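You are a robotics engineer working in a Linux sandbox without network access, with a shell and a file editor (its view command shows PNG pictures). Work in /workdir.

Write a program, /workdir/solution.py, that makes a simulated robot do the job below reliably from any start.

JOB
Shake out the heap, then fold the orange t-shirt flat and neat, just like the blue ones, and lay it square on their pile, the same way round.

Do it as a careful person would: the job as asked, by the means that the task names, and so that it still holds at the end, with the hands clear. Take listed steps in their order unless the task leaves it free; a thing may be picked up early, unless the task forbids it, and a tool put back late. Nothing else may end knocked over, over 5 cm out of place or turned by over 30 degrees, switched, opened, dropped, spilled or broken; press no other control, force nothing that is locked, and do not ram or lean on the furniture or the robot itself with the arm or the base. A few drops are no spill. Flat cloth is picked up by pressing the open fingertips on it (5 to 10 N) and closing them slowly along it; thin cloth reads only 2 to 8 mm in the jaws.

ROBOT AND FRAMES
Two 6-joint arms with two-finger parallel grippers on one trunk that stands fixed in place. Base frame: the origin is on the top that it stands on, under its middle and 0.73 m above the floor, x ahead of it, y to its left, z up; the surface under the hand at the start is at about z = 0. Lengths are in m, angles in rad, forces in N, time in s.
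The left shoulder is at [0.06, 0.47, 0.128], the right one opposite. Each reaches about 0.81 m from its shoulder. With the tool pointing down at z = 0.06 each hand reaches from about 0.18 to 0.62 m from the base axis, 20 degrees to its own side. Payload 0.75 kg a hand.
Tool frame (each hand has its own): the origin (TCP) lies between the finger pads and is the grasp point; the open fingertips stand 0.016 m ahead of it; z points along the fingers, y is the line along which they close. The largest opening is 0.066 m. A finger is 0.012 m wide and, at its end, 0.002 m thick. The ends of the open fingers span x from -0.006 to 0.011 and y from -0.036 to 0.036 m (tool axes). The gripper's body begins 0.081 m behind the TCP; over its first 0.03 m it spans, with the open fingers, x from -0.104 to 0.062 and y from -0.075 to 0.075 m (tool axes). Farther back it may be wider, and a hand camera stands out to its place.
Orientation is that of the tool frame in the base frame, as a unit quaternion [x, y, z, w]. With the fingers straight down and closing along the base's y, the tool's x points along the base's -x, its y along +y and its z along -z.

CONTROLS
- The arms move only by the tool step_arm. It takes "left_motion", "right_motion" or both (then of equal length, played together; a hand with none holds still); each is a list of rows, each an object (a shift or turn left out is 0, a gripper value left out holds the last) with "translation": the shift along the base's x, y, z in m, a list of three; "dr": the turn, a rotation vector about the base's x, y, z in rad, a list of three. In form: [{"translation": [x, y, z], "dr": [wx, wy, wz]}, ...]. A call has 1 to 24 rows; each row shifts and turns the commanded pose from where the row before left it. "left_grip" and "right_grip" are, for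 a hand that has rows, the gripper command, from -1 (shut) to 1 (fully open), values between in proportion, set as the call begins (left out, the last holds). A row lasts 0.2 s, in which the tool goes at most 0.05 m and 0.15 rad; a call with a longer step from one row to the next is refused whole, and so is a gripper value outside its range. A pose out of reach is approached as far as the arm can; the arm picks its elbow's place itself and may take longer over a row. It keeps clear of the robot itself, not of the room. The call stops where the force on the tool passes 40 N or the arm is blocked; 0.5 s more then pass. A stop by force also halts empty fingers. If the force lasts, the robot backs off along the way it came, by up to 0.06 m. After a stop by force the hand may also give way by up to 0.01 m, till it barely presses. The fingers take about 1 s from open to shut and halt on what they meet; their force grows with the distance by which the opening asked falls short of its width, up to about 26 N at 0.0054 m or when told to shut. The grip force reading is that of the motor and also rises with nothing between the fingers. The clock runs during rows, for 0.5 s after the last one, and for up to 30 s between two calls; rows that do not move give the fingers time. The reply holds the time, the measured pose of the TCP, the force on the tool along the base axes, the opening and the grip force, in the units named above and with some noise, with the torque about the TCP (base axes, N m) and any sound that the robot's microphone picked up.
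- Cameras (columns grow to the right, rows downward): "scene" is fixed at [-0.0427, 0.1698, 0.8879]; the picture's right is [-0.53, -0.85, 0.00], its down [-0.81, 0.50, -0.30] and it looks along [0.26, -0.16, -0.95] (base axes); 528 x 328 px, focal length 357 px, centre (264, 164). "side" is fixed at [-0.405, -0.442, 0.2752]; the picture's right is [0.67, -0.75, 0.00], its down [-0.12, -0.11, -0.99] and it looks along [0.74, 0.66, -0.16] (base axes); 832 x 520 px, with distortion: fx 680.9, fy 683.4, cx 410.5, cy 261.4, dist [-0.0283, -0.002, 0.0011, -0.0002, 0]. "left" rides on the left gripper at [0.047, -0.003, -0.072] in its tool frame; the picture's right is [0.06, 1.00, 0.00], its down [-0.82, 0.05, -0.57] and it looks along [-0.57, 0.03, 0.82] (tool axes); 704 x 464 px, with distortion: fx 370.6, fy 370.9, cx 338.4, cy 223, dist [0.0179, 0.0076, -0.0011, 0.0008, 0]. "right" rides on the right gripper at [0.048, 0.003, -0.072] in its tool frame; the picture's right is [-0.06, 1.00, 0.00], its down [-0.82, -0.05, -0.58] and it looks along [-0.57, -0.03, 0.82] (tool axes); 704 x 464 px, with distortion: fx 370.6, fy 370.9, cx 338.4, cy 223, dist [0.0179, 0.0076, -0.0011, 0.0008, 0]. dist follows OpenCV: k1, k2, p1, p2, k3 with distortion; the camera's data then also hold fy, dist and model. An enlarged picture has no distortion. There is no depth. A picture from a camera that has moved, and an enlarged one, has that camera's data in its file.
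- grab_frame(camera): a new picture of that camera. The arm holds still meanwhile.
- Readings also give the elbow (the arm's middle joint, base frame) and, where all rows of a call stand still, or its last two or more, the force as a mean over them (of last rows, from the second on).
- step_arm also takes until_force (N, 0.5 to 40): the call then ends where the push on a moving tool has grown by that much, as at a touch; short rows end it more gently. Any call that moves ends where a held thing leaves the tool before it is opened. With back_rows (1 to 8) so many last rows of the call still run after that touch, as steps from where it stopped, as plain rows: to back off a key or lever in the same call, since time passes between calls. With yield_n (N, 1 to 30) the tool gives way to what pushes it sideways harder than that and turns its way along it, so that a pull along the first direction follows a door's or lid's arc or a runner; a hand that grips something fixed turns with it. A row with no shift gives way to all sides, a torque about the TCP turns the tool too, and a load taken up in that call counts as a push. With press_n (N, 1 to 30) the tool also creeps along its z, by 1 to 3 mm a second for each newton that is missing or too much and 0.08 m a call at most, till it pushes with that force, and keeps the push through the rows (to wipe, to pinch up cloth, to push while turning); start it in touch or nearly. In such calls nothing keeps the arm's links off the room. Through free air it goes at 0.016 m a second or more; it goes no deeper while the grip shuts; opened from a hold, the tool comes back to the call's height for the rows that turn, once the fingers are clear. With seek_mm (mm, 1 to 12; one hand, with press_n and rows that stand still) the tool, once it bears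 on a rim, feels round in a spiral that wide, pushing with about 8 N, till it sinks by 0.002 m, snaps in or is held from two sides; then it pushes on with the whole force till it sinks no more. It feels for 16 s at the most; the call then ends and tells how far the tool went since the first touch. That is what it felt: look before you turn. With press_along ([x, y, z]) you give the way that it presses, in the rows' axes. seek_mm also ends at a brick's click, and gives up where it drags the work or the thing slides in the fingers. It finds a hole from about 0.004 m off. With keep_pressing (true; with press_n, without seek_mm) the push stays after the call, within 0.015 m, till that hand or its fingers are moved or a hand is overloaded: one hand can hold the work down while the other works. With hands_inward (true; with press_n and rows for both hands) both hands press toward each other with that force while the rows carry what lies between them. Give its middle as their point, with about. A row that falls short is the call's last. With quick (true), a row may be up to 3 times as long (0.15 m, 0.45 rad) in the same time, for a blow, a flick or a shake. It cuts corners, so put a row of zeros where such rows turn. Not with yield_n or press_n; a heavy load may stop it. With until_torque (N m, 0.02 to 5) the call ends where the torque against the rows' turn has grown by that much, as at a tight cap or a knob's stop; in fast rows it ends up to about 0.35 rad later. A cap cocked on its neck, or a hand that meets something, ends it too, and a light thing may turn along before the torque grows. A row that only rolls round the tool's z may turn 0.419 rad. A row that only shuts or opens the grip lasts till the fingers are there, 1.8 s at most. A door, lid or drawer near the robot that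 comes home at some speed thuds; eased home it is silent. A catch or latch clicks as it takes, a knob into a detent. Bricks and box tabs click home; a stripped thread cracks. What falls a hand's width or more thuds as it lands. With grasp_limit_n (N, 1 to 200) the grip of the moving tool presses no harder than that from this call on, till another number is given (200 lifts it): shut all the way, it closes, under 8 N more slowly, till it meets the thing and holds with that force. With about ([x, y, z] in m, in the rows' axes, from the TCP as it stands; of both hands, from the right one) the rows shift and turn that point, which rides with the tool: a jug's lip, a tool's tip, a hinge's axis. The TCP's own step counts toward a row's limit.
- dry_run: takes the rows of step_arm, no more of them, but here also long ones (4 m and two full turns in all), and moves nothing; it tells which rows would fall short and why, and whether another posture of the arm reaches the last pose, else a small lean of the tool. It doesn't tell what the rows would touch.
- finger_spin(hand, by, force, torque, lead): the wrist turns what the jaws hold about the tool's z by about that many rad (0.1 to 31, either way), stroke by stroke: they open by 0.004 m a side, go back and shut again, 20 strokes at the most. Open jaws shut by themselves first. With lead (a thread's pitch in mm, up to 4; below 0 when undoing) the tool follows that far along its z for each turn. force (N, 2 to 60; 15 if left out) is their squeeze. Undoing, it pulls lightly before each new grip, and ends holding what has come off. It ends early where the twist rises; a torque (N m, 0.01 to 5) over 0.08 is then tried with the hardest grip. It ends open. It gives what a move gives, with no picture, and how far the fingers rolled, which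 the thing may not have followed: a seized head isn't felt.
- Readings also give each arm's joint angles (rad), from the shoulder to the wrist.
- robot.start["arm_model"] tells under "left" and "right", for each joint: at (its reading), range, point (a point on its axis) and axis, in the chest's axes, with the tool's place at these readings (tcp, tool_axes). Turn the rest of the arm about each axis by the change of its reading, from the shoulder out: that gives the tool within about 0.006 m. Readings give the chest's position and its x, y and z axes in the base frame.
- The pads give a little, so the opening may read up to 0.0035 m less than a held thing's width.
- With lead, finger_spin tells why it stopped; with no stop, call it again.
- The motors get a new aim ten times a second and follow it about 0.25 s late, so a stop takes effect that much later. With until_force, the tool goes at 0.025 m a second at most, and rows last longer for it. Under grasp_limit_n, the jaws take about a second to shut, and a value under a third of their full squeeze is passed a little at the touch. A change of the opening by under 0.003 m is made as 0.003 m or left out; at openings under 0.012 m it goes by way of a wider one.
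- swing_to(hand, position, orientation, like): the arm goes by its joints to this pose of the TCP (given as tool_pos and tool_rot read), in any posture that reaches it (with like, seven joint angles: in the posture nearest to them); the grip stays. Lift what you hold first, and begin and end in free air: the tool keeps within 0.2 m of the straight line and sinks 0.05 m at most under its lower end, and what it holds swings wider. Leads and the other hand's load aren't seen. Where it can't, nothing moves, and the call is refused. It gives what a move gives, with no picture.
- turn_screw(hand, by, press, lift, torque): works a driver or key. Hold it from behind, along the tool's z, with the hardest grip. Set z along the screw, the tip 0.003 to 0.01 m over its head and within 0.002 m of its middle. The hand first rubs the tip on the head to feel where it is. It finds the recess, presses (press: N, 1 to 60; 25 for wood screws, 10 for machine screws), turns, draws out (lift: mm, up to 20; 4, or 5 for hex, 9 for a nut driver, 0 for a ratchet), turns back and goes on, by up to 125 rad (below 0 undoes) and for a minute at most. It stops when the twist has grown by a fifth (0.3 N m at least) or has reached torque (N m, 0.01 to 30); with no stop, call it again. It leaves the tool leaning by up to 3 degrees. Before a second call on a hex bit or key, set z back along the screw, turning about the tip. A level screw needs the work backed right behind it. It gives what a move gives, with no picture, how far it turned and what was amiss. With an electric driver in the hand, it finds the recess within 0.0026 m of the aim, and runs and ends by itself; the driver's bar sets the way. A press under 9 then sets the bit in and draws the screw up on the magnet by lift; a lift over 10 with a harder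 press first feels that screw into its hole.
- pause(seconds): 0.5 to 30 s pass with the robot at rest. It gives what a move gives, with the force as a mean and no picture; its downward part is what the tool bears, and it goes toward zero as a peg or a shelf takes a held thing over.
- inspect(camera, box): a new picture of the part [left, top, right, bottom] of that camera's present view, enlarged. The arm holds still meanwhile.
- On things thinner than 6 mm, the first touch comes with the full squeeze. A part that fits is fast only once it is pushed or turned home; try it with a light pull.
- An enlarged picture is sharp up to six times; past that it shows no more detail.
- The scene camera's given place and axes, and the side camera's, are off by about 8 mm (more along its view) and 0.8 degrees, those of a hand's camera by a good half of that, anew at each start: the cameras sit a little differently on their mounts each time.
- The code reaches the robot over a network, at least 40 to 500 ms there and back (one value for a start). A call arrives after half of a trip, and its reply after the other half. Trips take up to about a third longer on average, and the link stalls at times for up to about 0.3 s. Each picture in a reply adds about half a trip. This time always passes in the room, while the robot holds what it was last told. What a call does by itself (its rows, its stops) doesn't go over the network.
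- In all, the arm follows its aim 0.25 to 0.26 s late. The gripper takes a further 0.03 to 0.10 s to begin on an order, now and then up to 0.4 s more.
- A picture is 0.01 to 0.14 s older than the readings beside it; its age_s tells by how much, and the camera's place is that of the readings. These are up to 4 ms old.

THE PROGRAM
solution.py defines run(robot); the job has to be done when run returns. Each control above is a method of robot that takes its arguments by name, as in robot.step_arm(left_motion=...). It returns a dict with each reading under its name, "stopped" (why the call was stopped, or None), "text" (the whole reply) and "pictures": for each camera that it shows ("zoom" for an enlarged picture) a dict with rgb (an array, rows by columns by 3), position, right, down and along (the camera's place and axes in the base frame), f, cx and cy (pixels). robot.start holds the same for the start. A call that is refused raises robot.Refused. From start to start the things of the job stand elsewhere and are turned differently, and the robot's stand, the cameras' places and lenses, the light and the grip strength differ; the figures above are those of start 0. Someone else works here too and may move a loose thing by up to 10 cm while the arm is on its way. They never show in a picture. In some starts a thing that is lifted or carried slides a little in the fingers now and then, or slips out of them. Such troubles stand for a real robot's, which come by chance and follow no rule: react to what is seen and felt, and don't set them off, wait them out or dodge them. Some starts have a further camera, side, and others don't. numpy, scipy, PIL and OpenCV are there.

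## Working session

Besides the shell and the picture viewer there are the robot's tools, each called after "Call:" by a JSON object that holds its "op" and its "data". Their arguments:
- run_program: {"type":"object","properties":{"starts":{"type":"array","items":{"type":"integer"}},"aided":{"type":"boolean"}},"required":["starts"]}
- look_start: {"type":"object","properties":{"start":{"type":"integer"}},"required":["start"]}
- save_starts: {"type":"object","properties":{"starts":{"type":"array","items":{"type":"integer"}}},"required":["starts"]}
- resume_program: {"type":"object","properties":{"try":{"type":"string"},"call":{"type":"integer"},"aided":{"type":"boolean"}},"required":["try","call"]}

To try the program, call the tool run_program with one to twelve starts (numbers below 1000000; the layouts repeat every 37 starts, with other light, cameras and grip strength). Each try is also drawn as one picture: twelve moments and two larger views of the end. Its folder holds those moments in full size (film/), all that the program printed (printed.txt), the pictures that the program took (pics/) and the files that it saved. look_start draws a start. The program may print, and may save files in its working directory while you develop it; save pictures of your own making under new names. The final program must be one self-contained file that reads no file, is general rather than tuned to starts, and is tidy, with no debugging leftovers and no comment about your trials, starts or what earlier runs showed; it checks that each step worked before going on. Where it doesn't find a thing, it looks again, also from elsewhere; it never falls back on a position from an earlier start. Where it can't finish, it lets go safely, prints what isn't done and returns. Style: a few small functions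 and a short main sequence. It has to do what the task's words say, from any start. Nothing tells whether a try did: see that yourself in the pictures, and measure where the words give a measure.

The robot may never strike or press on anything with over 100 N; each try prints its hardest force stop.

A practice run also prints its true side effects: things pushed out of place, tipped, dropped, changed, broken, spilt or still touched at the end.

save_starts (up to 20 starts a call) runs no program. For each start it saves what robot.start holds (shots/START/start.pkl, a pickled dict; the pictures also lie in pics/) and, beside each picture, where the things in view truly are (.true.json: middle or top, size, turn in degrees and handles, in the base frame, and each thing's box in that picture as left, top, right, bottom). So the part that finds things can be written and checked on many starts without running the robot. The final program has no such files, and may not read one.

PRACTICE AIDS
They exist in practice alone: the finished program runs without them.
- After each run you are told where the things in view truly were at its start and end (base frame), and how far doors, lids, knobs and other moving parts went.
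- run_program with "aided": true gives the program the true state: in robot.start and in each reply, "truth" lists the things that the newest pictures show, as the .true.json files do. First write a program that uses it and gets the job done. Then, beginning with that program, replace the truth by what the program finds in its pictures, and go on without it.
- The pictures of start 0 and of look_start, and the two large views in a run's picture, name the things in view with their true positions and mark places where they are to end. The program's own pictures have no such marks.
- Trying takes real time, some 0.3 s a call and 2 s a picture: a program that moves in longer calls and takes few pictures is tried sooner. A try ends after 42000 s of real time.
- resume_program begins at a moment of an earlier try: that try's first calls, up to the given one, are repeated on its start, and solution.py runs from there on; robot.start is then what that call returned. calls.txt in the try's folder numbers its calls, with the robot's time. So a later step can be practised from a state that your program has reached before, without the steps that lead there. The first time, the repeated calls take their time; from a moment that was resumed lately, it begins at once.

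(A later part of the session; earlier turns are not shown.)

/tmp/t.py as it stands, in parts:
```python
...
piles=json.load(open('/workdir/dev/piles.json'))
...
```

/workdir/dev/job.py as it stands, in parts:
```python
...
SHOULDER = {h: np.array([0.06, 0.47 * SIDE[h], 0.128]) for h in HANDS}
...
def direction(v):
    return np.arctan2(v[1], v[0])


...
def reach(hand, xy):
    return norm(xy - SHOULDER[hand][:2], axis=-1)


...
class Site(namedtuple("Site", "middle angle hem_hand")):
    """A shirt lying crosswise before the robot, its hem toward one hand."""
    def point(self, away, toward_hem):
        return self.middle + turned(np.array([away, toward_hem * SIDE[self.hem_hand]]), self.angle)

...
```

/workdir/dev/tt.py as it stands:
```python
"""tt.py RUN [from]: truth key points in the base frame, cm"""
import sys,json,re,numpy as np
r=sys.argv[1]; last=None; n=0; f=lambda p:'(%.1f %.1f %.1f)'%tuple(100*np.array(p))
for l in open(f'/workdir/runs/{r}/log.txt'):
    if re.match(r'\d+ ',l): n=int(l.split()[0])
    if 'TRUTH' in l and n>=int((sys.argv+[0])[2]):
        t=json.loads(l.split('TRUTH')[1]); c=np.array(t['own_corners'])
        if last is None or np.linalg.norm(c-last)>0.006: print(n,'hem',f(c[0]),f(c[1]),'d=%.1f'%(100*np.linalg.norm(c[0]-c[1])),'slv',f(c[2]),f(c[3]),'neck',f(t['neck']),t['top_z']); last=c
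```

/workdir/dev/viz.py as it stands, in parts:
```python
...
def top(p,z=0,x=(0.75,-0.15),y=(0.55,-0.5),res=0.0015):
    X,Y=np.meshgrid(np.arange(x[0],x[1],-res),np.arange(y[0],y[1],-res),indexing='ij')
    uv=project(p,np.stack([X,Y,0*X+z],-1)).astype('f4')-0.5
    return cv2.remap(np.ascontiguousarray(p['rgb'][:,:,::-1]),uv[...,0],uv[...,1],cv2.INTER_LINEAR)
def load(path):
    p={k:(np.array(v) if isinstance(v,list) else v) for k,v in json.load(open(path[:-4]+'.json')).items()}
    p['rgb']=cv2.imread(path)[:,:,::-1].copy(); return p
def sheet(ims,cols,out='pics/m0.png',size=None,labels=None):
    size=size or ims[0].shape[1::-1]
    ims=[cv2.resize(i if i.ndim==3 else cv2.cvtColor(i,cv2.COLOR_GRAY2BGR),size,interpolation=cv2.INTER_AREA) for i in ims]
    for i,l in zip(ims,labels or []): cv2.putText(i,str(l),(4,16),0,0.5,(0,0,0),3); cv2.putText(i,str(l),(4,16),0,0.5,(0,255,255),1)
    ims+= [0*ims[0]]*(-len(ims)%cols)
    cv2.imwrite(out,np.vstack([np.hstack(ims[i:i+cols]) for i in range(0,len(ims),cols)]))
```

```bash
cd /workdir && dev/lg 032_start4 200 | sed 's/ F\[[^]]*\]//g' | cut -c1-220; python3 dev/tr.py 032_start4; rm -f pics/m0.png; python3 dev/seq.py '032*' scene,left 400 4; cat dev/seq.py; cat dev/tr.py
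```

```text
2   t=125.5 L[0.0855,0.2048,0.0971] q=2.4 n=0 g=0.0406 R[0.2406,0.1758,0.0651] q=2.8 n=0 g=0.0397
sight left [0.079 0.203] [0.024 0.004] 0.012
sight right [0.234 0.218] [0.026 0.006] 0.072
5  press_n=5 t=128.4 L[0.1024,0.2034,0.0237] q=2.4 n=0 g=0.0394 R[0.2563,0.2109,0.0131] q=2.8 n=0 g=0.0397
6  press_n=5 t=134.8 L[0.1027,0.2032,0.0231] q=2.4 n=8 g=0.0045 R[0.2567,0.2124,0.012] q=2.8 n=25 g=0.0029
hem [[-0.075,0.222],[0.076,0.209]] [[-0.075,-0.195],[0.077,-0.209]] 0.059
7  t=136.3 L[0.0966,0.2601,0.0893] q=2.4 n=6 g=0.0038 R[0.2441,0.2616,0.0693] q=2.8 n=25 g=0.0029
8  t=141.8 L[0.1803,-0.1204,0.0614] q=1.2 n=7 g=0.0038 R[0.3273,-0.1044,0.0608] q=-0.8 n=25 g=0.0029
9  t=142.8 L[0.1745,-0.1294,0.0382] q=1.2 n=7 g=0.0038 R[0.3354,-0.1132,0.0382] q=-0.8 n=25 g=0.0029
10   t=146.4 L[0.3155,0.4229,0.195] q=0.0 n=0 g=0.0349 R[0.3146,-0.4137,0.1925] q=0.0 n=0 g=0.0349
12   t=149.5 L[0.3457,-0.08,0.0781] q=2.8 n=0 g=0.0598 R[0.1454,-0.1351,0.0933] q=2.6 n=0 g=0.0598
sight left [ 0.315 -0.119] [0.016 0.016] 0.018
sight right [ 0.137 -0.134] [0.028 0.002] 0.012
15  press_n=5 t=152.4 L[0.3364,-0.0937,0.0193] q=2.8 n=0 g=0.0592 R[0.1574,-0.1358,0.0217] q=2.7 n=0 g=0.0595
16  press_n=5 t=155.9 L[0.3324,-0.0967,0.0155] q=2.8 n=25 g=0.0054 R[0.1598,-0.1347,0.0208] q=2.7 n=25 g=0.0045
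17  t=157.4 R[0.1562,-0.1408,0.0215] q=2.7 n=0 g=0.0598
18   t=158.7 R[0.1508,-0.1362,0.0942] q=2.6 n=0 g=0.0605
sight right [ 0.141 -0.132] [0.038 0.   ] 0.036
20  press_n=5 t=161.2 R[0.1703,-0.135,0.0219] q=2.7 n=0 g=0.0598
21  press_n=5 t=167.7 R[0.1739,-0.1332,0.0221] q=2.7 n=12 g=0.007
span 0.168 {'left': (-3.201),'right': (0.349)} {'left': 0,'right': (0.0)}
23  t=172.8 L[0.649,0.1747,0.3025] q=1.5 n=25 g=0.0048 R[0.5396,0.0229,0.2959] q=-0.4 n=10 g=0.0061
25  t=176.8 L[0.5119,0.2918,0.0734] q=-0.6 n=25 g=0.0045 R[0.3957,0.139,0.0841] q=-0.9 n=10 g=0.0061
27   t=180.4 L[0.3109,0.4376,0.2007] q=-0.0 n=0 g=0.0246 R[0.3251,-0.4205,0.1943] q=0.0 n=0 g=0.025
28   t=181.7 L[0.3805,0.2937,0.3415] q=-0.1 n=0 g=0.0659
032_start4
  hem ( -2.6  13.4 32.5)(  7.7  14.6 31.1) slv ( -6.0  11.5 20.8)( -2.9  18.7 18.0) neck ( -9.9  16.7 23.9) top 0.342
  hem ( -2.5  13.2 32.4)(  7.8  14.6 30.9) slv ( -6.0  11.3 20.8)( -3.6  18.7 17.6) neck (-10.3  16.8 24.0) top 0.341
  hem ( -3.4 -10.3  7.1)(  6.2  -7.6  7.5) slv ( -6.1   0.5  7.7)( -5.1   5.9 11.1) neck ( -9.4  -0.4  7.9) top 0.126
  hem ( -2.7 -10.2  6.3)(  6.1  -8.2  7.0) slv ( -6.0   1.0  7.9)( -5.6   7.3  9.8) neck ( -9.8   1.3  8.2) top 0.121
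"""seq.py RUN cams [width cols first last]: pictures in order; scene as map, side cropped"""
import sys; sys.path.insert(0,'/workdir/dev')
from viz import *
a=sys.argv+[None]*5; W=int(a[3] or 400); cols=int(a[4] or 4)
ims=[];L=[]
for r in sorted(sum([glob.glob('/workdir/runs/'+g) for g in a[1].split(',')],[])):
  for f in sorted(f for c in a[2].split(',') for f in glob.glob(f'{r}/pics/*_{c}.png'))[int(a[5] or 0):(int(a[6]) if a[6] else None)]:
    if 'scene' in f: im=top(load(f),z=0.03,x=(0.72,0.0),y=(0.5,-0.46))
    elif 'side' in f: im=cv2.imread(f)[80:380,260:660]
    else: im=cv2.imread(f)
    ims.append(im);L.append(r.split('start')[1]+':'+os.path.basename(f)[:3])
sheet(ims,cols,'/workdir/pics/m0.png',size=(W,W*3//4),labels=L)
"""tr.py RUN: truth key points in the pile's axes (a across, b toward fold end, z), cm"""
import sys,json,re; sys.path.insert(0,'/workdir/dev')
from job import *
P=json.load(open('/workdir/dev/piles.json'))
for r in sys.argv[1:]:
    x,y,yaw=P[str(int(r.split('start')[1])%37)]; pile=Site(np.array([x,y]),yaw,'right'); print(r); last=None
    f=lambda p:'(%5.1f %5.1f %4.1f)'%(*100*pile.local(np.array(p[:2])),100*p[2])
    for l in open(f'/workdir/runs/{r}/log.txt'):
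        if 'TRUTH' in l:
            t=json.loads(l.split('TRUTH')[1]); c=t['own_corners']; e=t['neck']
            s='  hem '+f(c[0])+f(c[1])+' slv '+f(c[2])+f(c[3])+' neck '+f(e)+' top %.3f'%t.get('top_z',0)
            if norm(pile.local(np.array(e[:2])))<0.25 and (last is None or norm(np.array(c)-last)>0.006): print(s); last=np.array(c)
```

View /workdir/pics/m0.png

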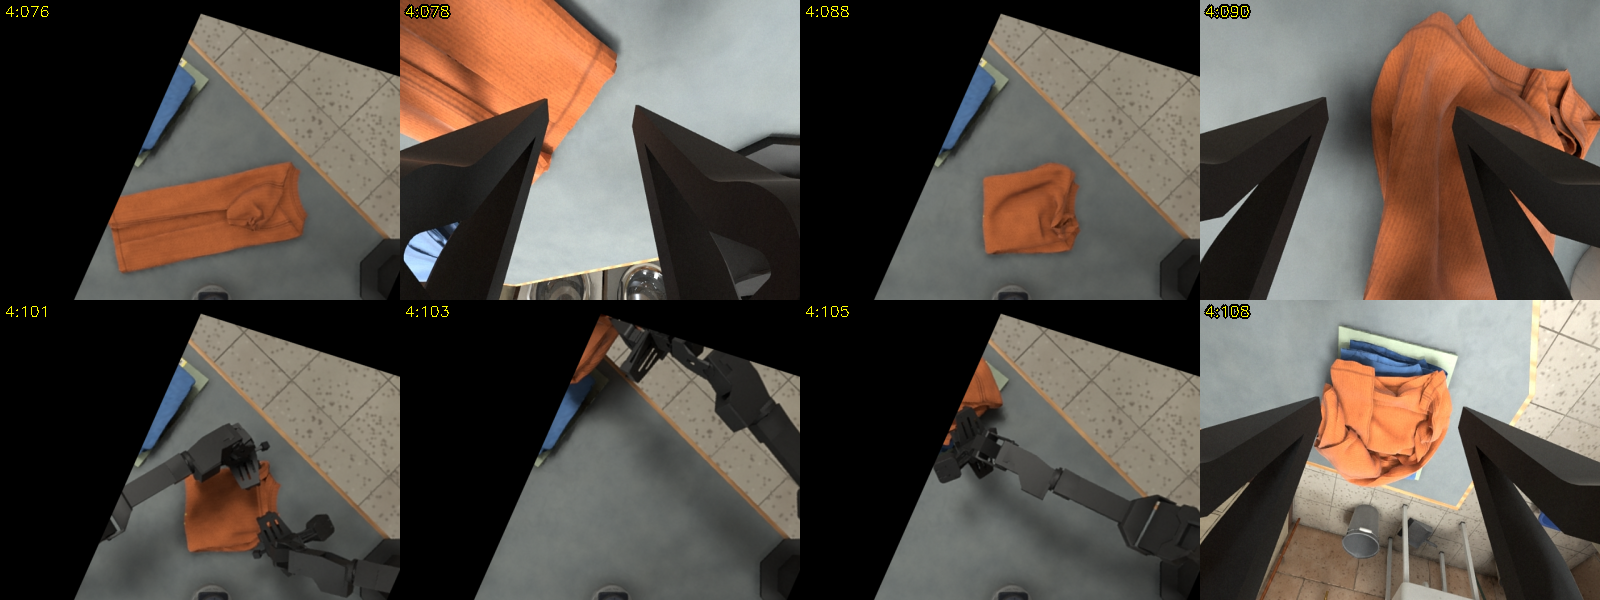

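View /workdir/runs/032_start4/film.png

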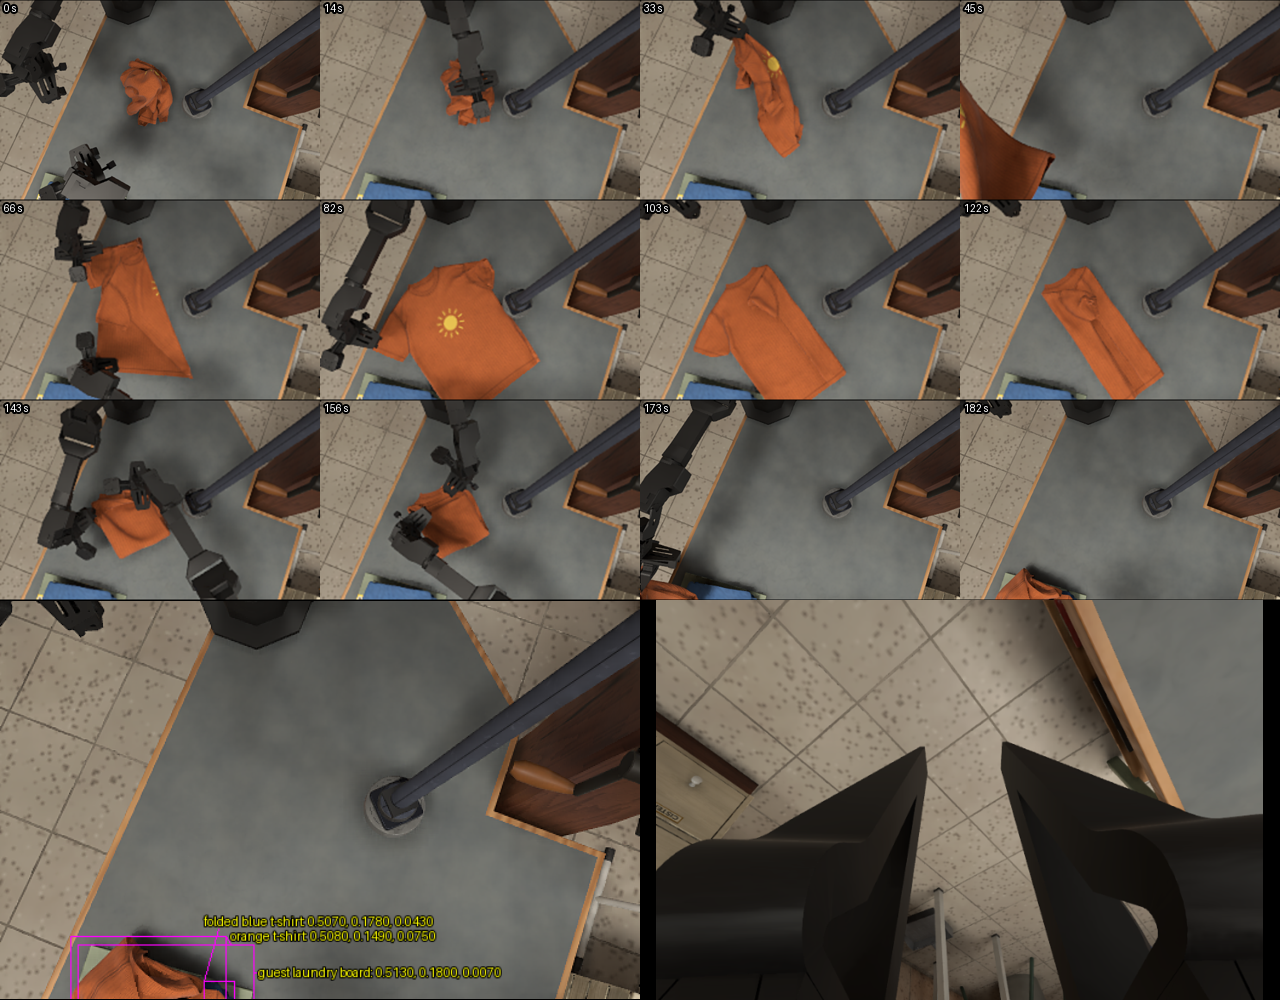

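```bash
cd /workdir && python3 dev/tt.py 032_start4; ls runs/032_start4/pics | grep png
```

```text
0 hem (14.3 23.5 0.7) (19.6 24.4 2.2) d=5.6 slv (18.9 -10.8 1.8) (28.2 -11.0 0.5) neck (27.2 -21.6 0.2) 0.035
6 hem (13.7 24.1 0.6) (22.4 24.9 2.3) d=8.9 slv (18.8 -10.4 1.7) (28.2 -10.7 0.5) neck (27.1 -21.4 0.2) 0.034
7 hem (12.3 30.1 6.4) (21.2 29.6 8.2) d=9.1 slv (16.4 -3.9 1.7) (25.7 -4.6 0.5) neck (24.2 -15.2 0.2) 0.089
8 hem (22.0 -11.7 6.0) (31.8 -10.4 1.3) d=10.9 slv (16.8 -4.1 1.3) (26.0 -5.0 0.5) neck (23.7 -15.4 0.2) 0.063
9 hem (21.0 -14.1 3.8) (31.9 -11.1 0.7) d=11.7 slv (16.9 -4.3 1.3) (26.1 -5.4 0.5) neck (23.5 -15.7 0.2) 0.046
10 hem (21.9 -15.4 1.4) (31.7 -11.4 1.0) d=10.6 slv (16.9 -4.2 1.3) (26.1 -5.4 0.5) neck (23.5 -15.7 0.2) 0.046
16 hem (21.9 -15.8 1.4) (33.1 -12.1 0.1) d=11.9 slv (17.0 -4.6 1.2) (26.1 -5.5 0.5) neck (23.3 -15.8 0.2) 0.04
17 hem (23.1 -15.5 1.3) (33.2 -12.1 0.1) d=10.7 slv (17.7 -4.4 1.2) (26.4 -5.4 0.5) neck (24.0 -15.5 0.3) 0.042
21 hem (22.4 -16.4 1.3) (33.2 -12.1 0.1) d=11.7 slv (17.3 -4.8 1.2) (26.3 -5.7 0.5) neck (23.7 -16.2 0.2) 0.039
23 hem (59.6 7.5 32.5) (66.9 14.9 31.1) d=10.5 slv (56.1 6.0 20.8) (63.7 4.0 18.0) neck (57.8 -0.3 23.9) 0.342
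24 hem (59.6 7.7 32.4) (67.0 14.9 30.9) d=10.4 slv (55.9 6.1 20.8) (63.2 3.5 17.6) neck (57.6 -0.7 24.0) 0.341
25 hem (40.5 21.4 7.1) (48.5 27.4 7.5) d=10.0 slv (47.4 12.7 7.7) (52.2 10.1 11.1) neck (44.6 10.6 7.9) 0.126
27 hem (41.0 22.0 6.3) (48.0 27.7 7.0) d=9.1 slv (47.8 12.4 7.9) (53.0 8.9 9.8) neck (45.7 9.3 8.2) 0.121
076_scene.png
078_left.png
079_right.png
088_scene.png
090_left.png
091_right.png
097_right.png
101_scene.png
103_scene.png
105_scene.png
108_left.png
```

```bash
cd /workdir && cat dev/viz.py | head -60; cat dev/resume.py; cat dev/batch.py; rm -f pics/m0.png; python3 - <<'E'
import sys; sys.path.insert(0,'dev')
from viz import *
r='runs/032_start4/pics/'
ims=[top(load(r+f),z=0.01,x=(0.4,0.04),y=(0.26,-0.28)) for f in('076_scene.png','088_scene.png')]+[cv2.imread(r+f) for f in('079_right.png','091_right.png')]
sheet(ims,2,'pics/m0.png',size=(750,500),labels=list('abcd'))
E
which gcc g++ cc clang; python3 -c "import numba" ; python3 -c "import mujoco"
```

```text
import numpy as np, cv2, pickle, json, glob, os
np.set_printoptions(precision=4,suppress=True,linewidth=160)
def project(p,P):
    d=np.asarray(P,float)-p['position']; z=np.maximum(d@p['along'],1e-3); x=d@p['right']/z; y=d@p['down']/z
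    if 'dist' in p:
        k1,k2,p1,p2,k3=p['dist']; r=np.minimum(x*x+y*y,4); k=1+r*(k1+r*(k2+r*k3))
        x,y=x*k+2*p1*x*y+p2*(r+2*x*x),y*k+p1*(r+2*y*y)+2*p2*x*y
    return np.stack([p['cx']+p['f']*x,p['cy']+p.get('fy',p['f'])*y],-1)
def top(p,z=0,x=(0.75,-0.15),y=(0.55,-0.5),res=0.0015):
    X,Y=np.meshgrid(np.arange(x[0],x[1],-res),np.arange(y[0],y[1],-res),indexing='ij')
    uv=project(p,np.stack([X,Y,0*X+z],-1)).astype('f4')-0.5
    return cv2.remap(np.ascontiguousarray(p['rgb'][:,:,::-1]),uv[...,0],uv[...,1],cv2.INTER_LINEAR)
def load(path):
    p={k:(np.array(v) if isinstance(v,list) else v) for k,v in json.load(open(path[:-4]+'.json')).items()}
    p['rgb']=cv2.imread(path)[:,:,::-1].copy(); return p
def sheet(ims,cols,out='pics/m0.png',size=None,labels=None):
    size=size or ims[0].shape[1::-1]
    ims=[cv2.resize(i if i.ndim==3 else cv2.cvtColor(i,cv2.COLOR_GRAY2BGR),size,interpolation=cv2.INTER_AREA) for i in ims]
    for i,l in zip(ims,labels or []): cv2.putText(i,str(l),(4,16),0,0.5,(0,0,0),3); cv2.putText(i,str(l),(4,16),0,0.5,(0,255,255),1)
    ims+= [0*ims[0]]*(-len(ims)%cols)
    cv2.imwrite(out,np.vstack([np.hstack(ims[i:i+cols]) for i in range(0,len(ims),cols)]))
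import glob, traceback, viz, job
from spy import Spy
def resumed(fn, run):
    def go(robot):
        robot=Spy(robot); job.note=robot.note
        try:
            view=job.Table.view; job.Table.view=lambda s: job.top_view(viz.load(f'/workdir/runs/{run}/pics/002_scene.png'))
            arms=job.Arms(robot); table=job.Table(robot,arms.offset); job.Table.view=view
            fn(robot,arms,table)
        except Exception: robot.note('EXC',traceback.format_exc()[-500:]); print('EXC')
    return go
import sys, traceback; sys.path.insert(0,'/workdir/dev')
import job
from spy import Spy
def run(robot):
    robot=Spy(robot,limit=270); job.note=robot.note
    job.look=lambda a:[robot.grab_frame(camera=c) for c in("side",) if c in robot.start["pictures"]]
    lay=job.lay_on_pile
    def lay2(arms,table,site,pile):
        lay(arms,table,site,pile); job.survey(arms,pile.middle); robot.note('DONE')
    job.lay_on_pile=lay2
    try: job.main(robot)
    except Exception: robot.note('EXC',traceback.format_exc()[-400:])which: no gcc in (/usr/local/sbin:/usr/local/bin:/usr/sbin:/usr/bin:/sbin:/bin)
which: no g++ in (/usr/local/sbin:/usr/local/bin:/usr/sbin:/usr/bin:/sbin:/bin)
which: no cc in (/usr/local/sbin:/usr/local/bin:/usr/sbin:/usr/bin:/sbin:/bin)
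which: no clang in (/usr/local/sbin:/usr/local/bin:/usr/sbin:/usr/bin:/sbin:/bin)
Traceback (most recent call last):
  File "<string>", line 1, in <module>
    import numba
ModuleNotFoundError: No module named 'numba'
```

View /workdir/pics/m0.png

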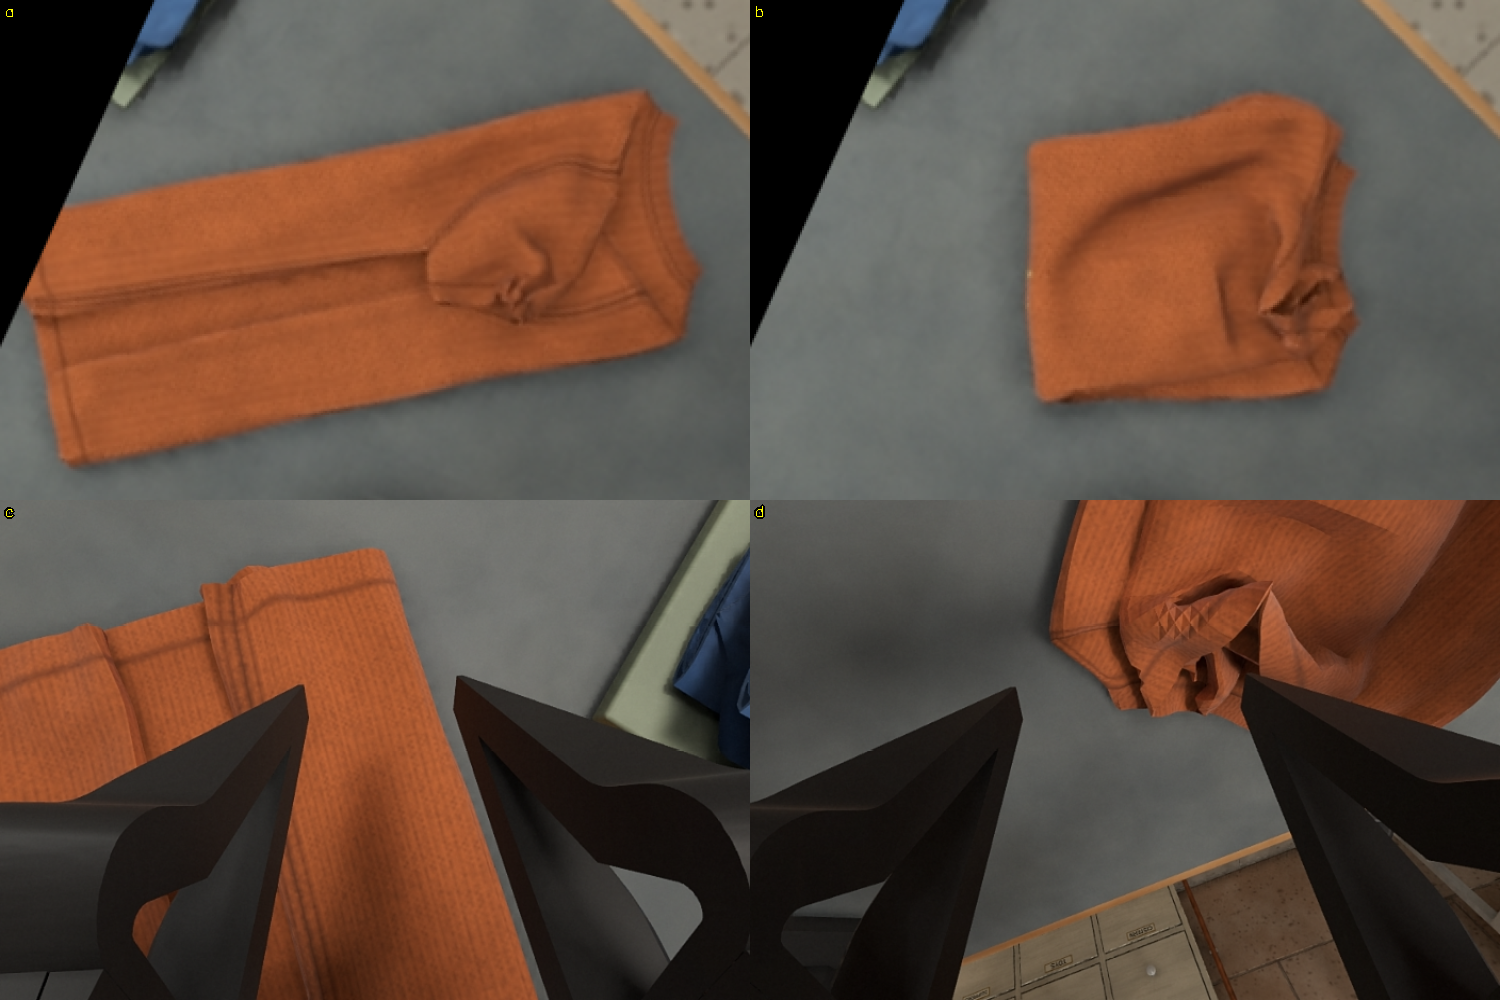

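```bash
cd /workdir && python3 - <<'E'
import sys,json; sys.path.insert(0,'dev')
from job import *
P=json.load(open('dev/piles.json'))
for k,(x,y,yaw) in P.items():
    p=Site(np.array([x,y]),yaw,'right')
    print(k,round(np.degrees(yaw)),[round(float(reach('right',p.point(a,b))),3) for a,b in((-0.07,-0.075),(-0.085,-0.07),(-0.07,0.0),(-0.07,0.125))], 'dir-yaw',round(np.degrees(direction(p.point(-0.07,-0.075)-SHOULDER['right'][:2])-yaw)),'L',round(float(reach('left',p.point(0.07,0.125))),2),round(float(reach('left',p.point(0.07,-0.075))),2))
E
cat dev/spy.py; cat dev/fake.py | head -80; cat /tmp/t.py; grep -n "press_n" runs/032_start4/log.txt | cut -c1-260
```

```text
0 62 [0.687, 0.673, 0.693, 0.719] dir-yaw -1 L 0.65 0.45
1 47 [0.712, 0.696, 0.695, 0.683] dir-yaw 16 L 0.65 0.46
2 28 [0.859, 0.843, 0.819, 0.763] dir-yaw 34 L 0.68 0.53
3 45 [0.828, 0.812, 0.809, 0.794] dir-yaw 17 L 0.68 0.5
4 52 [0.726, 0.71, 0.717, 0.72] dir-yaw 10 L 0.67 0.47
5 34 [0.845, 0.829, 0.812, 0.771] dir-yaw 28 L 0.68 0.52
6 43 [0.808, 0.792, 0.788, 0.771] dir-yaw 18 L 0.69 0.52
7 49 [0.819, 0.803, 0.806, 0.8] dir-yaw 12 L 0.68 0.5
8 46 [0.814, 0.799, 0.798, 0.787] dir-yaw 15 L 0.69 0.51
9 56 [0.623, 0.608, 0.616, 0.624] dir-yaw 9 L 0.63 0.43
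10 22 [0.868, 0.853, 0.823, 0.758] dir-yaw 39 L 0.7 0.56
11 38 [0.83, 0.814, 0.803, 0.774] dir-yaw 23 L 0.7 0.53
12 37 [0.74, 0.725, 0.711, 0.679] dir-yaw 25 L 0.68 0.5
13 49 [0.826, 0.81, 0.813, 0.808] dir-yaw 12 L 0.69 0.5
14 43 [0.822, 0.806, 0.801, 0.783] dir-yaw 18 L 0.69 0.51
15 56 [0.803, 0.788, 0.802, 0.814] dir-yaw 4 L 0.69 0.5
16 53 [0.799, 0.783, 0.791, 0.795] dir-yaw 8 L 0.68 0.49
17 53 [0.718, 0.702, 0.71, 0.714] dir-yaw 9 L 0.66 0.46
18 47 [0.822, 0.806, 0.806, 0.795] dir-yaw 15 L 0.68 0.5
19 60 [0.713, 0.698, 0.716, 0.738] dir-yaw 1 L 0.66 0.46
20 35 [0.837, 0.822, 0.808, 0.772] dir-yaw 26 L 0.7 0.54
21 30 [0.852, 0.837, 0.816, 0.767] dir-yaw 31 L 0.69 0.54
22 44 [0.818, 0.803, 0.799, 0.781] dir-yaw 18 L 0.68 0.5
23 54 [0.807, 0.792, 0.804, 0.813] dir-yaw 5 L 0.7 0.51
24 40 [0.746, 0.731, 0.719, 0.689] dir-yaw 24 L 0.65 0.47
25 48 [0.731, 0.715, 0.716, 0.709] dir-yaw 14 L 0.67 0.47
26 60 [0.786, 0.771, 0.79, 0.811] dir-yaw 0 L 0.68 0.48
27 47 [0.806, 0.791, 0.792, 0.783] dir-yaw 14 L 0.69 0.5
28 42 [0.824, 0.808, 0.802, 0.781] dir-yaw 19 L 0.69 0.52
29 43 [0.818, 0.802, 0.799, 0.782] dir-yaw 17 L 0.7 0.52
30 33 [0.75, 0.735, 0.715, 0.672] dir-yaw 30 L 0.67 0.5
31 41 [0.645, 0.63, 0.617, 0.589] dir-yaw 25 L 0.64 0.45
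32 40 [0.827, 0.811, 0.803, 0.778] dir-yaw 21 L 0.69 0.52
33 52 [0.816, 0.8, 0.807, 0.808] dir-yaw 9 L 0.68 0.49
34 39 [0.837, 0.822, 0.813, 0.787] dir-yaw 21 L 0.71 0.54
35 50 [0.816, 0.8, 0.806, 0.805] dir-yaw 10 L 0.7 0.51
36 47 [0.827, 0.812, 0.813, 0.805] dir-yaw 13 L 0.7 0.52
"""Development wrapper: logs each call to log.txt instead of printing."""
import time, json, numpy as np
class Spy:
    def __init__(s, robot, limit=1e9):
        s.limit=limit
        s.r=robot; s.start=robot.start; s.Refused=robot.Refused; s.f=open('log.txt','w',buffering=1); s.n=0; s.t0=time.time(); s.truth=None; s.last=robot.start
        s.see(robot.start)
    def see(s,r):
        for t in r.get('truth') or []:
            if 'orange' in t['name']:
                s.truth=t; s.note('   TRUTH',json.dumps({k:t[k] for k in t if k not in('name','box')}))
    def note(s,*a): print(*a,file=s.f)
    def __getattr__(s,name):
        fn=getattr(s.r,name)
        def w(**k):
            if s.last['time_s']-s.start['time_s']>s.limit and name=='step_arm': raise TimeoutError
            r=fn(**k); s.n+=1
            d={a:(len(b) if a.endswith('motion') else (round(b,2) if isinstance(b,float) else b)) for a,b in k.items() if a!='press_along'}
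            m=f"{s.n} {name} {' '.join(f'{a}={b}' for a,b in d.items())} w={time.time()-s.t0:.0f}".replace('_motion','')
            if 'left_tool_pos' in r:
                s.last=r; m+=f" t={r['time_s']}"
                for h in ('left','right'):
                    if h+'_motion' in k: m+=f" {h[0].upper()}{r[h+'_tool_pos']} F{r[h+'_ft_force']} q={r[h+'_joint angles'][6]:.1f} n={r[h+'_gripper_force']:.0f} g={r[h+'_finger_gap']}"
                x=[l for l in r['text'].split('\n') if not l.startswith(('left_','right_','chest','time_s','stops so')) and 'joints allow' not in l]
                if x: m+=' !! '+' | '.join(x)[:260]
            s.note(m); s.see(r); return r
        return w
"""Kinematic stand-in with a scripted cloth, only to catch coding errors before a slow run."""
import pickle, json, sys, os, numpy as np, cv2, time
sys.path.insert(0,'/workdir/dev')
from scipy.spatial.transform import Rotation as R
import job, viz
from job import *
def ik(h,p,r):
    w=np.array(p)-r.apply([0,0,0.2])-SHOULDER[h]; b=np.arctan2(w[1],w[0]); d=norm(w)
    f=np.arctan2(np.hypot(*w[:2]),w[2])+np.arccos(min(1,d/0.606)); z=(R.from_euler('ZY',[b,f]).inv()*r).apply([0,0,1])
    return d,np.arccos(z[2]),np.arctan2(z[1],z[0]),np.hypot(*w[:2])
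class Fake:
    class Refused(Exception): pass
    def __init__(s,n):
        s.start=pickle.load(open(f'/workdir/shots/{n}/start.pkl','rb')); s.s=dict(s.start); s.s['text']=''; s.warn=[]; s.trace={h:[] for h in HANDS}
        v=top_view(viz.load(f'/workdir/runs/007_start{n}/pics/002_scene.png')); s.cloth=largest(orange(v)&(GRID[...,0]>-0.03))
        s.bg=cv2.inpaint(v,grown(s.cloth,0.03).astype('u1'),5,cv2.INPAINT_NS); s.bg[~grown(v.any(2),-0.004)]=110; s.v=v
    def step_arm(s,**k):
        s.s=dict(s.s); m=3 if k.get('quick') else 1; ns=set()
        for h in HANDS:
            rows=k.get(h+'_motion')
            if rows is None: assert h+'_grip' not in k; continue
            assert 1<=len(rows)<=24; ns.add(len(rows)); json.dumps(k)
            for r in rows:
                d,w=np.array(r.get('translation',[0,0,0])),np.array(r.get('dr',[0,0,0.]))
                assert norm(d)<=0.05*m and norm(w)<=0.15*m,(d,w)
                p=s.s[h+'_tool_pos']=(s.s[h+'_tool_pos']+d).round(5).tolist(); rot=R.from_rotvec(w)*R.from_quat(s.s[h+'_tool_rot']); s.s[h+'_tool_rot']=rot.as_quat().tolist()
                dd,pitch,roll,rad=ik(h,p,rot); s.trace[h].append(p); s.roll(h,p,rot)
                if not(0.15<dd<0.602 and pitch<2.15 and (abs(roll)<1.7 and pitch>0.15 or abs(np.sin(roll))*pitch<0.03) and rad>0.04): s.warn.append((s.s['time_s'],h[0],np.round([dd,pitch,roll,rad],2).tolist(),np.round(p,2).tolist()))
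            if h+'_grip' in k:
                assert -1<=k[h+'_grip']<=1; s.s[h+'_finger_gap']=max(0.005,(k[h+'_grip']+1)*0.033); s.s[h+'_gripper_force']=26 if k[h+'_grip']==-1 else 0
        assert len(ns)==1; s.s['time_s']=round(s.s['time_s']+0.75+0.2*ns.pop(),1); return s.s
    def roll(s,h,p,r):
        w=np.array(p)-r.apply([0,0,0.2])-SHOULDER[h]; b=np.arctan2(w[1],w[0])
        f=np.arctan2(np.hypot(*w[:2]),w[2])+np.arccos(min(1,norm(w)/0.606)); a,pitch,c=(R.from_euler('ZY',[b,f]).inv()*r).as_euler('ZYZ')
        if pitch<0.1 or abs(a)>2.5: c+=a
        q=np.unwrap([s.s[h+'_joint angles'][6],-SIDE[h]*c])[1]; s.s[h+'_joint angles']=[-SIDE[h]*b,0,0,0,0,0,q]
        if abs(q)>2.97: s.warn.append((s.s['time_s'],h[0],'ROLL',round(q,2)))
    def grab_frame(s,camera):
        p=dict(s.start['pictures'][camera])
        if camera in HANDS:
            r=R.from_quat(s.s[camera+'_tool_rot'])*R.from_quat(s.start[camera+'_tool_rot']).inv()
            p['position']=s.s[camera+'_tool_pos']+r.apply(p['position']-s.start[camera+'_tool_pos'])
            for a in('right','down','along'): p[a]=r.apply(p[a])
        H,W=p['rgb'].shape[:2]; u,v=np.meshgrid(np.arange(W)+.5,np.arange(H)+.5)
        d=((u-p['cx'])/p['f'])[...,None]*p['right']+((v-p['cy'])/p['f'])[...,None]*p['down']+p['along']
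        P=(p['position']+d*((0.005-p['position'][2])/np.minimum(d[...,2:],-1e-3)))[...,:2]-((0.012,-0.008) if camera in HANDS else 0)
        t=s.bg.copy(); t[s.cloth]=(200,100,50); c=((GRID[0,0]-P)/CELL).astype('f4')
        p['rgb']=cv2.remap(t,c[...,1],c[...,0],cv2.INTER_LINEAR,borderMode=cv2.BORDER_REPLICATE); return {'pictures':{camera:p}}
def after(name,fn):
    f=getattr(job,name)
    def w(*a,**k): r=f(*a,**k); fn(*a,**k); return r
    setattr(job,name,w)
def flat(site,rho): 
    th=site.angle+(0 if site.hem_hand=='left' else np.pi); return fit_depth(np.array([*site.middle,th,np.pi if site.hem_hand=='left' else 0,rho]),GRID)>0
def trailed(arms,h,middle,length): arms.robot.cloth=norm((GRID-(middle,-0.08))/(0.07,0.43*length),axis=2)<1
def laid(arms,ends,far,angle):
    fr=sys._getframe(2)
    if fr.f_code.co_name=='lay_sideways': arms.robot.cloth=flat(fr.f_locals['site'],0.3); return
    H,S=np.array([0.158,0.218]),np.array([-0.25,-0.12]); hh=HANDS[arms.robot.variant]; a,b=arms.tip(hh)[:2],arms.tip(OTHER[hh])[:2]
    if hh=='right': H,S=H*(-1,1),S*(-1,1)
    th=direction(b-a)-direction(S-H); n=heading(direction(S-H)+np.pi/2); n*=np.sign(n[1])
    arms.robot.cloth=fit_depth(np.array([*(a-turned(H,th)),th,direction(n),n@H]),GRID)>0; arms.robot.D=arms.robot.cloth
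def folded(arms,site,sign,w=0): arms.robot.cloth=flat(site,0.1)&((GRID-site.middle)@heading(site.angle)<(0.1 if sign>0 else 1)); arms.robot.site=site
after('trail',trailed); after('shake_and_lay',laid); after('fold_side',folded)
if __name__=='__main__':
    ims=[];L=[]
    for i,n in enumerate(sys.argv[1:]):
        log=[]; job.note=lambda *a:log.append(' '.join(map(str,a)))
        f=Fake(int(n.rstrip('lr'))); f.site=Site(np.zeros(2),0,'left'); f.variant=int(n[-1]=='r'); t=time.time(); job.main(f)
        print(n,'t',f.s['time_s'],'cpu',round(time.time()-t),[l for l in log if l.startswith(('SETBACK','site '+HANDS[f.variant]))],len(f.warn),list({w[0]:w for w in f.warn}.values())[:4])
        open('/tmp/fake.log','w').write('\n'.join(log))
        o=f.v[:,:,::-1].copy()
        for m,c in((f.D,(255,0,255)),(flat(f.site,0.3),(0,255,0))): o[m&~ndimage.binary_erosion(m,iterations=2)]=c
        for h,c in zip(HANDS,((255,255,0),(0,255,255))): cv2.polylines(o,[cells(np.array(f.trace[h])[:,:2])[:,::-1].copy()],False,c,1)
        ims.append(o[110:500]);L.append(n)
    viz.sheet(ims,4,'/workdir/pics/m0.png',size=(385,273),labels=L)
import sys; sys.path.insert(0,'/workdir/dev')
from fake import *
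piles=json.load(open('/workdir/dev/piles.json'))
for n,hh,k in((0,'left','0'),(22,'left','10'),(22,'left','3'),(22,'right','3'),(22,'right','23'),(22,'right','5'),(0,'right','0')):
    job.note=lambda *a:0
    f=Fake(n); arms=Arms(f); arms.go({h:[arms.parked(h)] for h in HANDS}); table=Table(f,arms.offset); site=table.sites[hh]; print(n,hh,k,site[:2])
    job.note=lambda *a:print('  ',*a) if a[0] in('hem','span') else 0
    job.look=lambda a:print('     ',*[(a.aim[h].round(2).tolist(),round(float(a.now[h+'_joint angles'][6]),1)) for h in HANDS])
    q=site.local(GRID); f.cloth=(abs(q[...,0])<0.105)&(abs(q[...,1])<0.225)
    site=fold_in_half(arms,table,site); q=site.local(GRID); f.cloth=(abs(q[...,0])<0.105)&(abs(q[...,1]+0.107)<0.118)
    lay_on_pile(arms,table,site,Site(np.array(piles[k][:2]),piles[k][2],'right'))
    print('  ',f.s['time_s'],f.warn[:4])
15:5 step_arm left=8 right=8 press_n=5 w=35 t=128.4 L[0.1024, 0.2034, 0.0237] F[-0.8, -3.1, 6.8] q=2.4 n=0 g=0.0394 R[0.2563, 0.2109, 0.0131] F[-3.1, -10.3, 7.3] q=2.8 n=0 g=0.0397
17:6 step_arm left=5 right=5 left_grip=-1.0 right_grip=-1.0 press_n=5 w=164 t=134.8 L[0.1027, 0.2032, 0.0231] F[0.8, -2.4, 6.7] q=2.4 n=8 g=0.0045 R[0.2567, 0.2124, 0.012] F[1.9, 6.3, 8.3] q=2.8 n=25 g=0.0029
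38:15 step_arm left=8 right=8 press_n=5 w=345 t=152.4 L[0.3364, -0.0937, 0.0193] F[-0.3, 3.0, 10.5] q=2.8 n=0 g=0.0592 R[0.1574, -0.1358, 0.0217] F[0.2, 2.1, 0.1] q=2.7 n=0 g=0.0595
40:16 step_arm left=5 right=5 left_grip=-1.0 right_grip=-1.0 press_n=5 w=392 t=155.9 L[0.3324, -0.0967, 0.0155] F[-1.1, -0.8, 7.6] q=2.8 n=25 g=0.0054 R[0.1598, -0.1347, 0.0208] F[0.3, -1.6, 8.3] q=2.7 n=25 g=0.0045
49:20 step_arm right=8 press_n=5 w=467 t=161.2 R[0.1703, -0.135, 0.0219] F[-1.0, 0.3, 0.8] q=2.7 n=0 g=0.0598
51:21 step_arm right=5 right_grip=-1.0 press_n=5 w=564 t=167.7 R[0.1739, -0.1332, 0.0221] F[1.0, 1.9, 8.6] q=2.7 n=12 g=0.007
```

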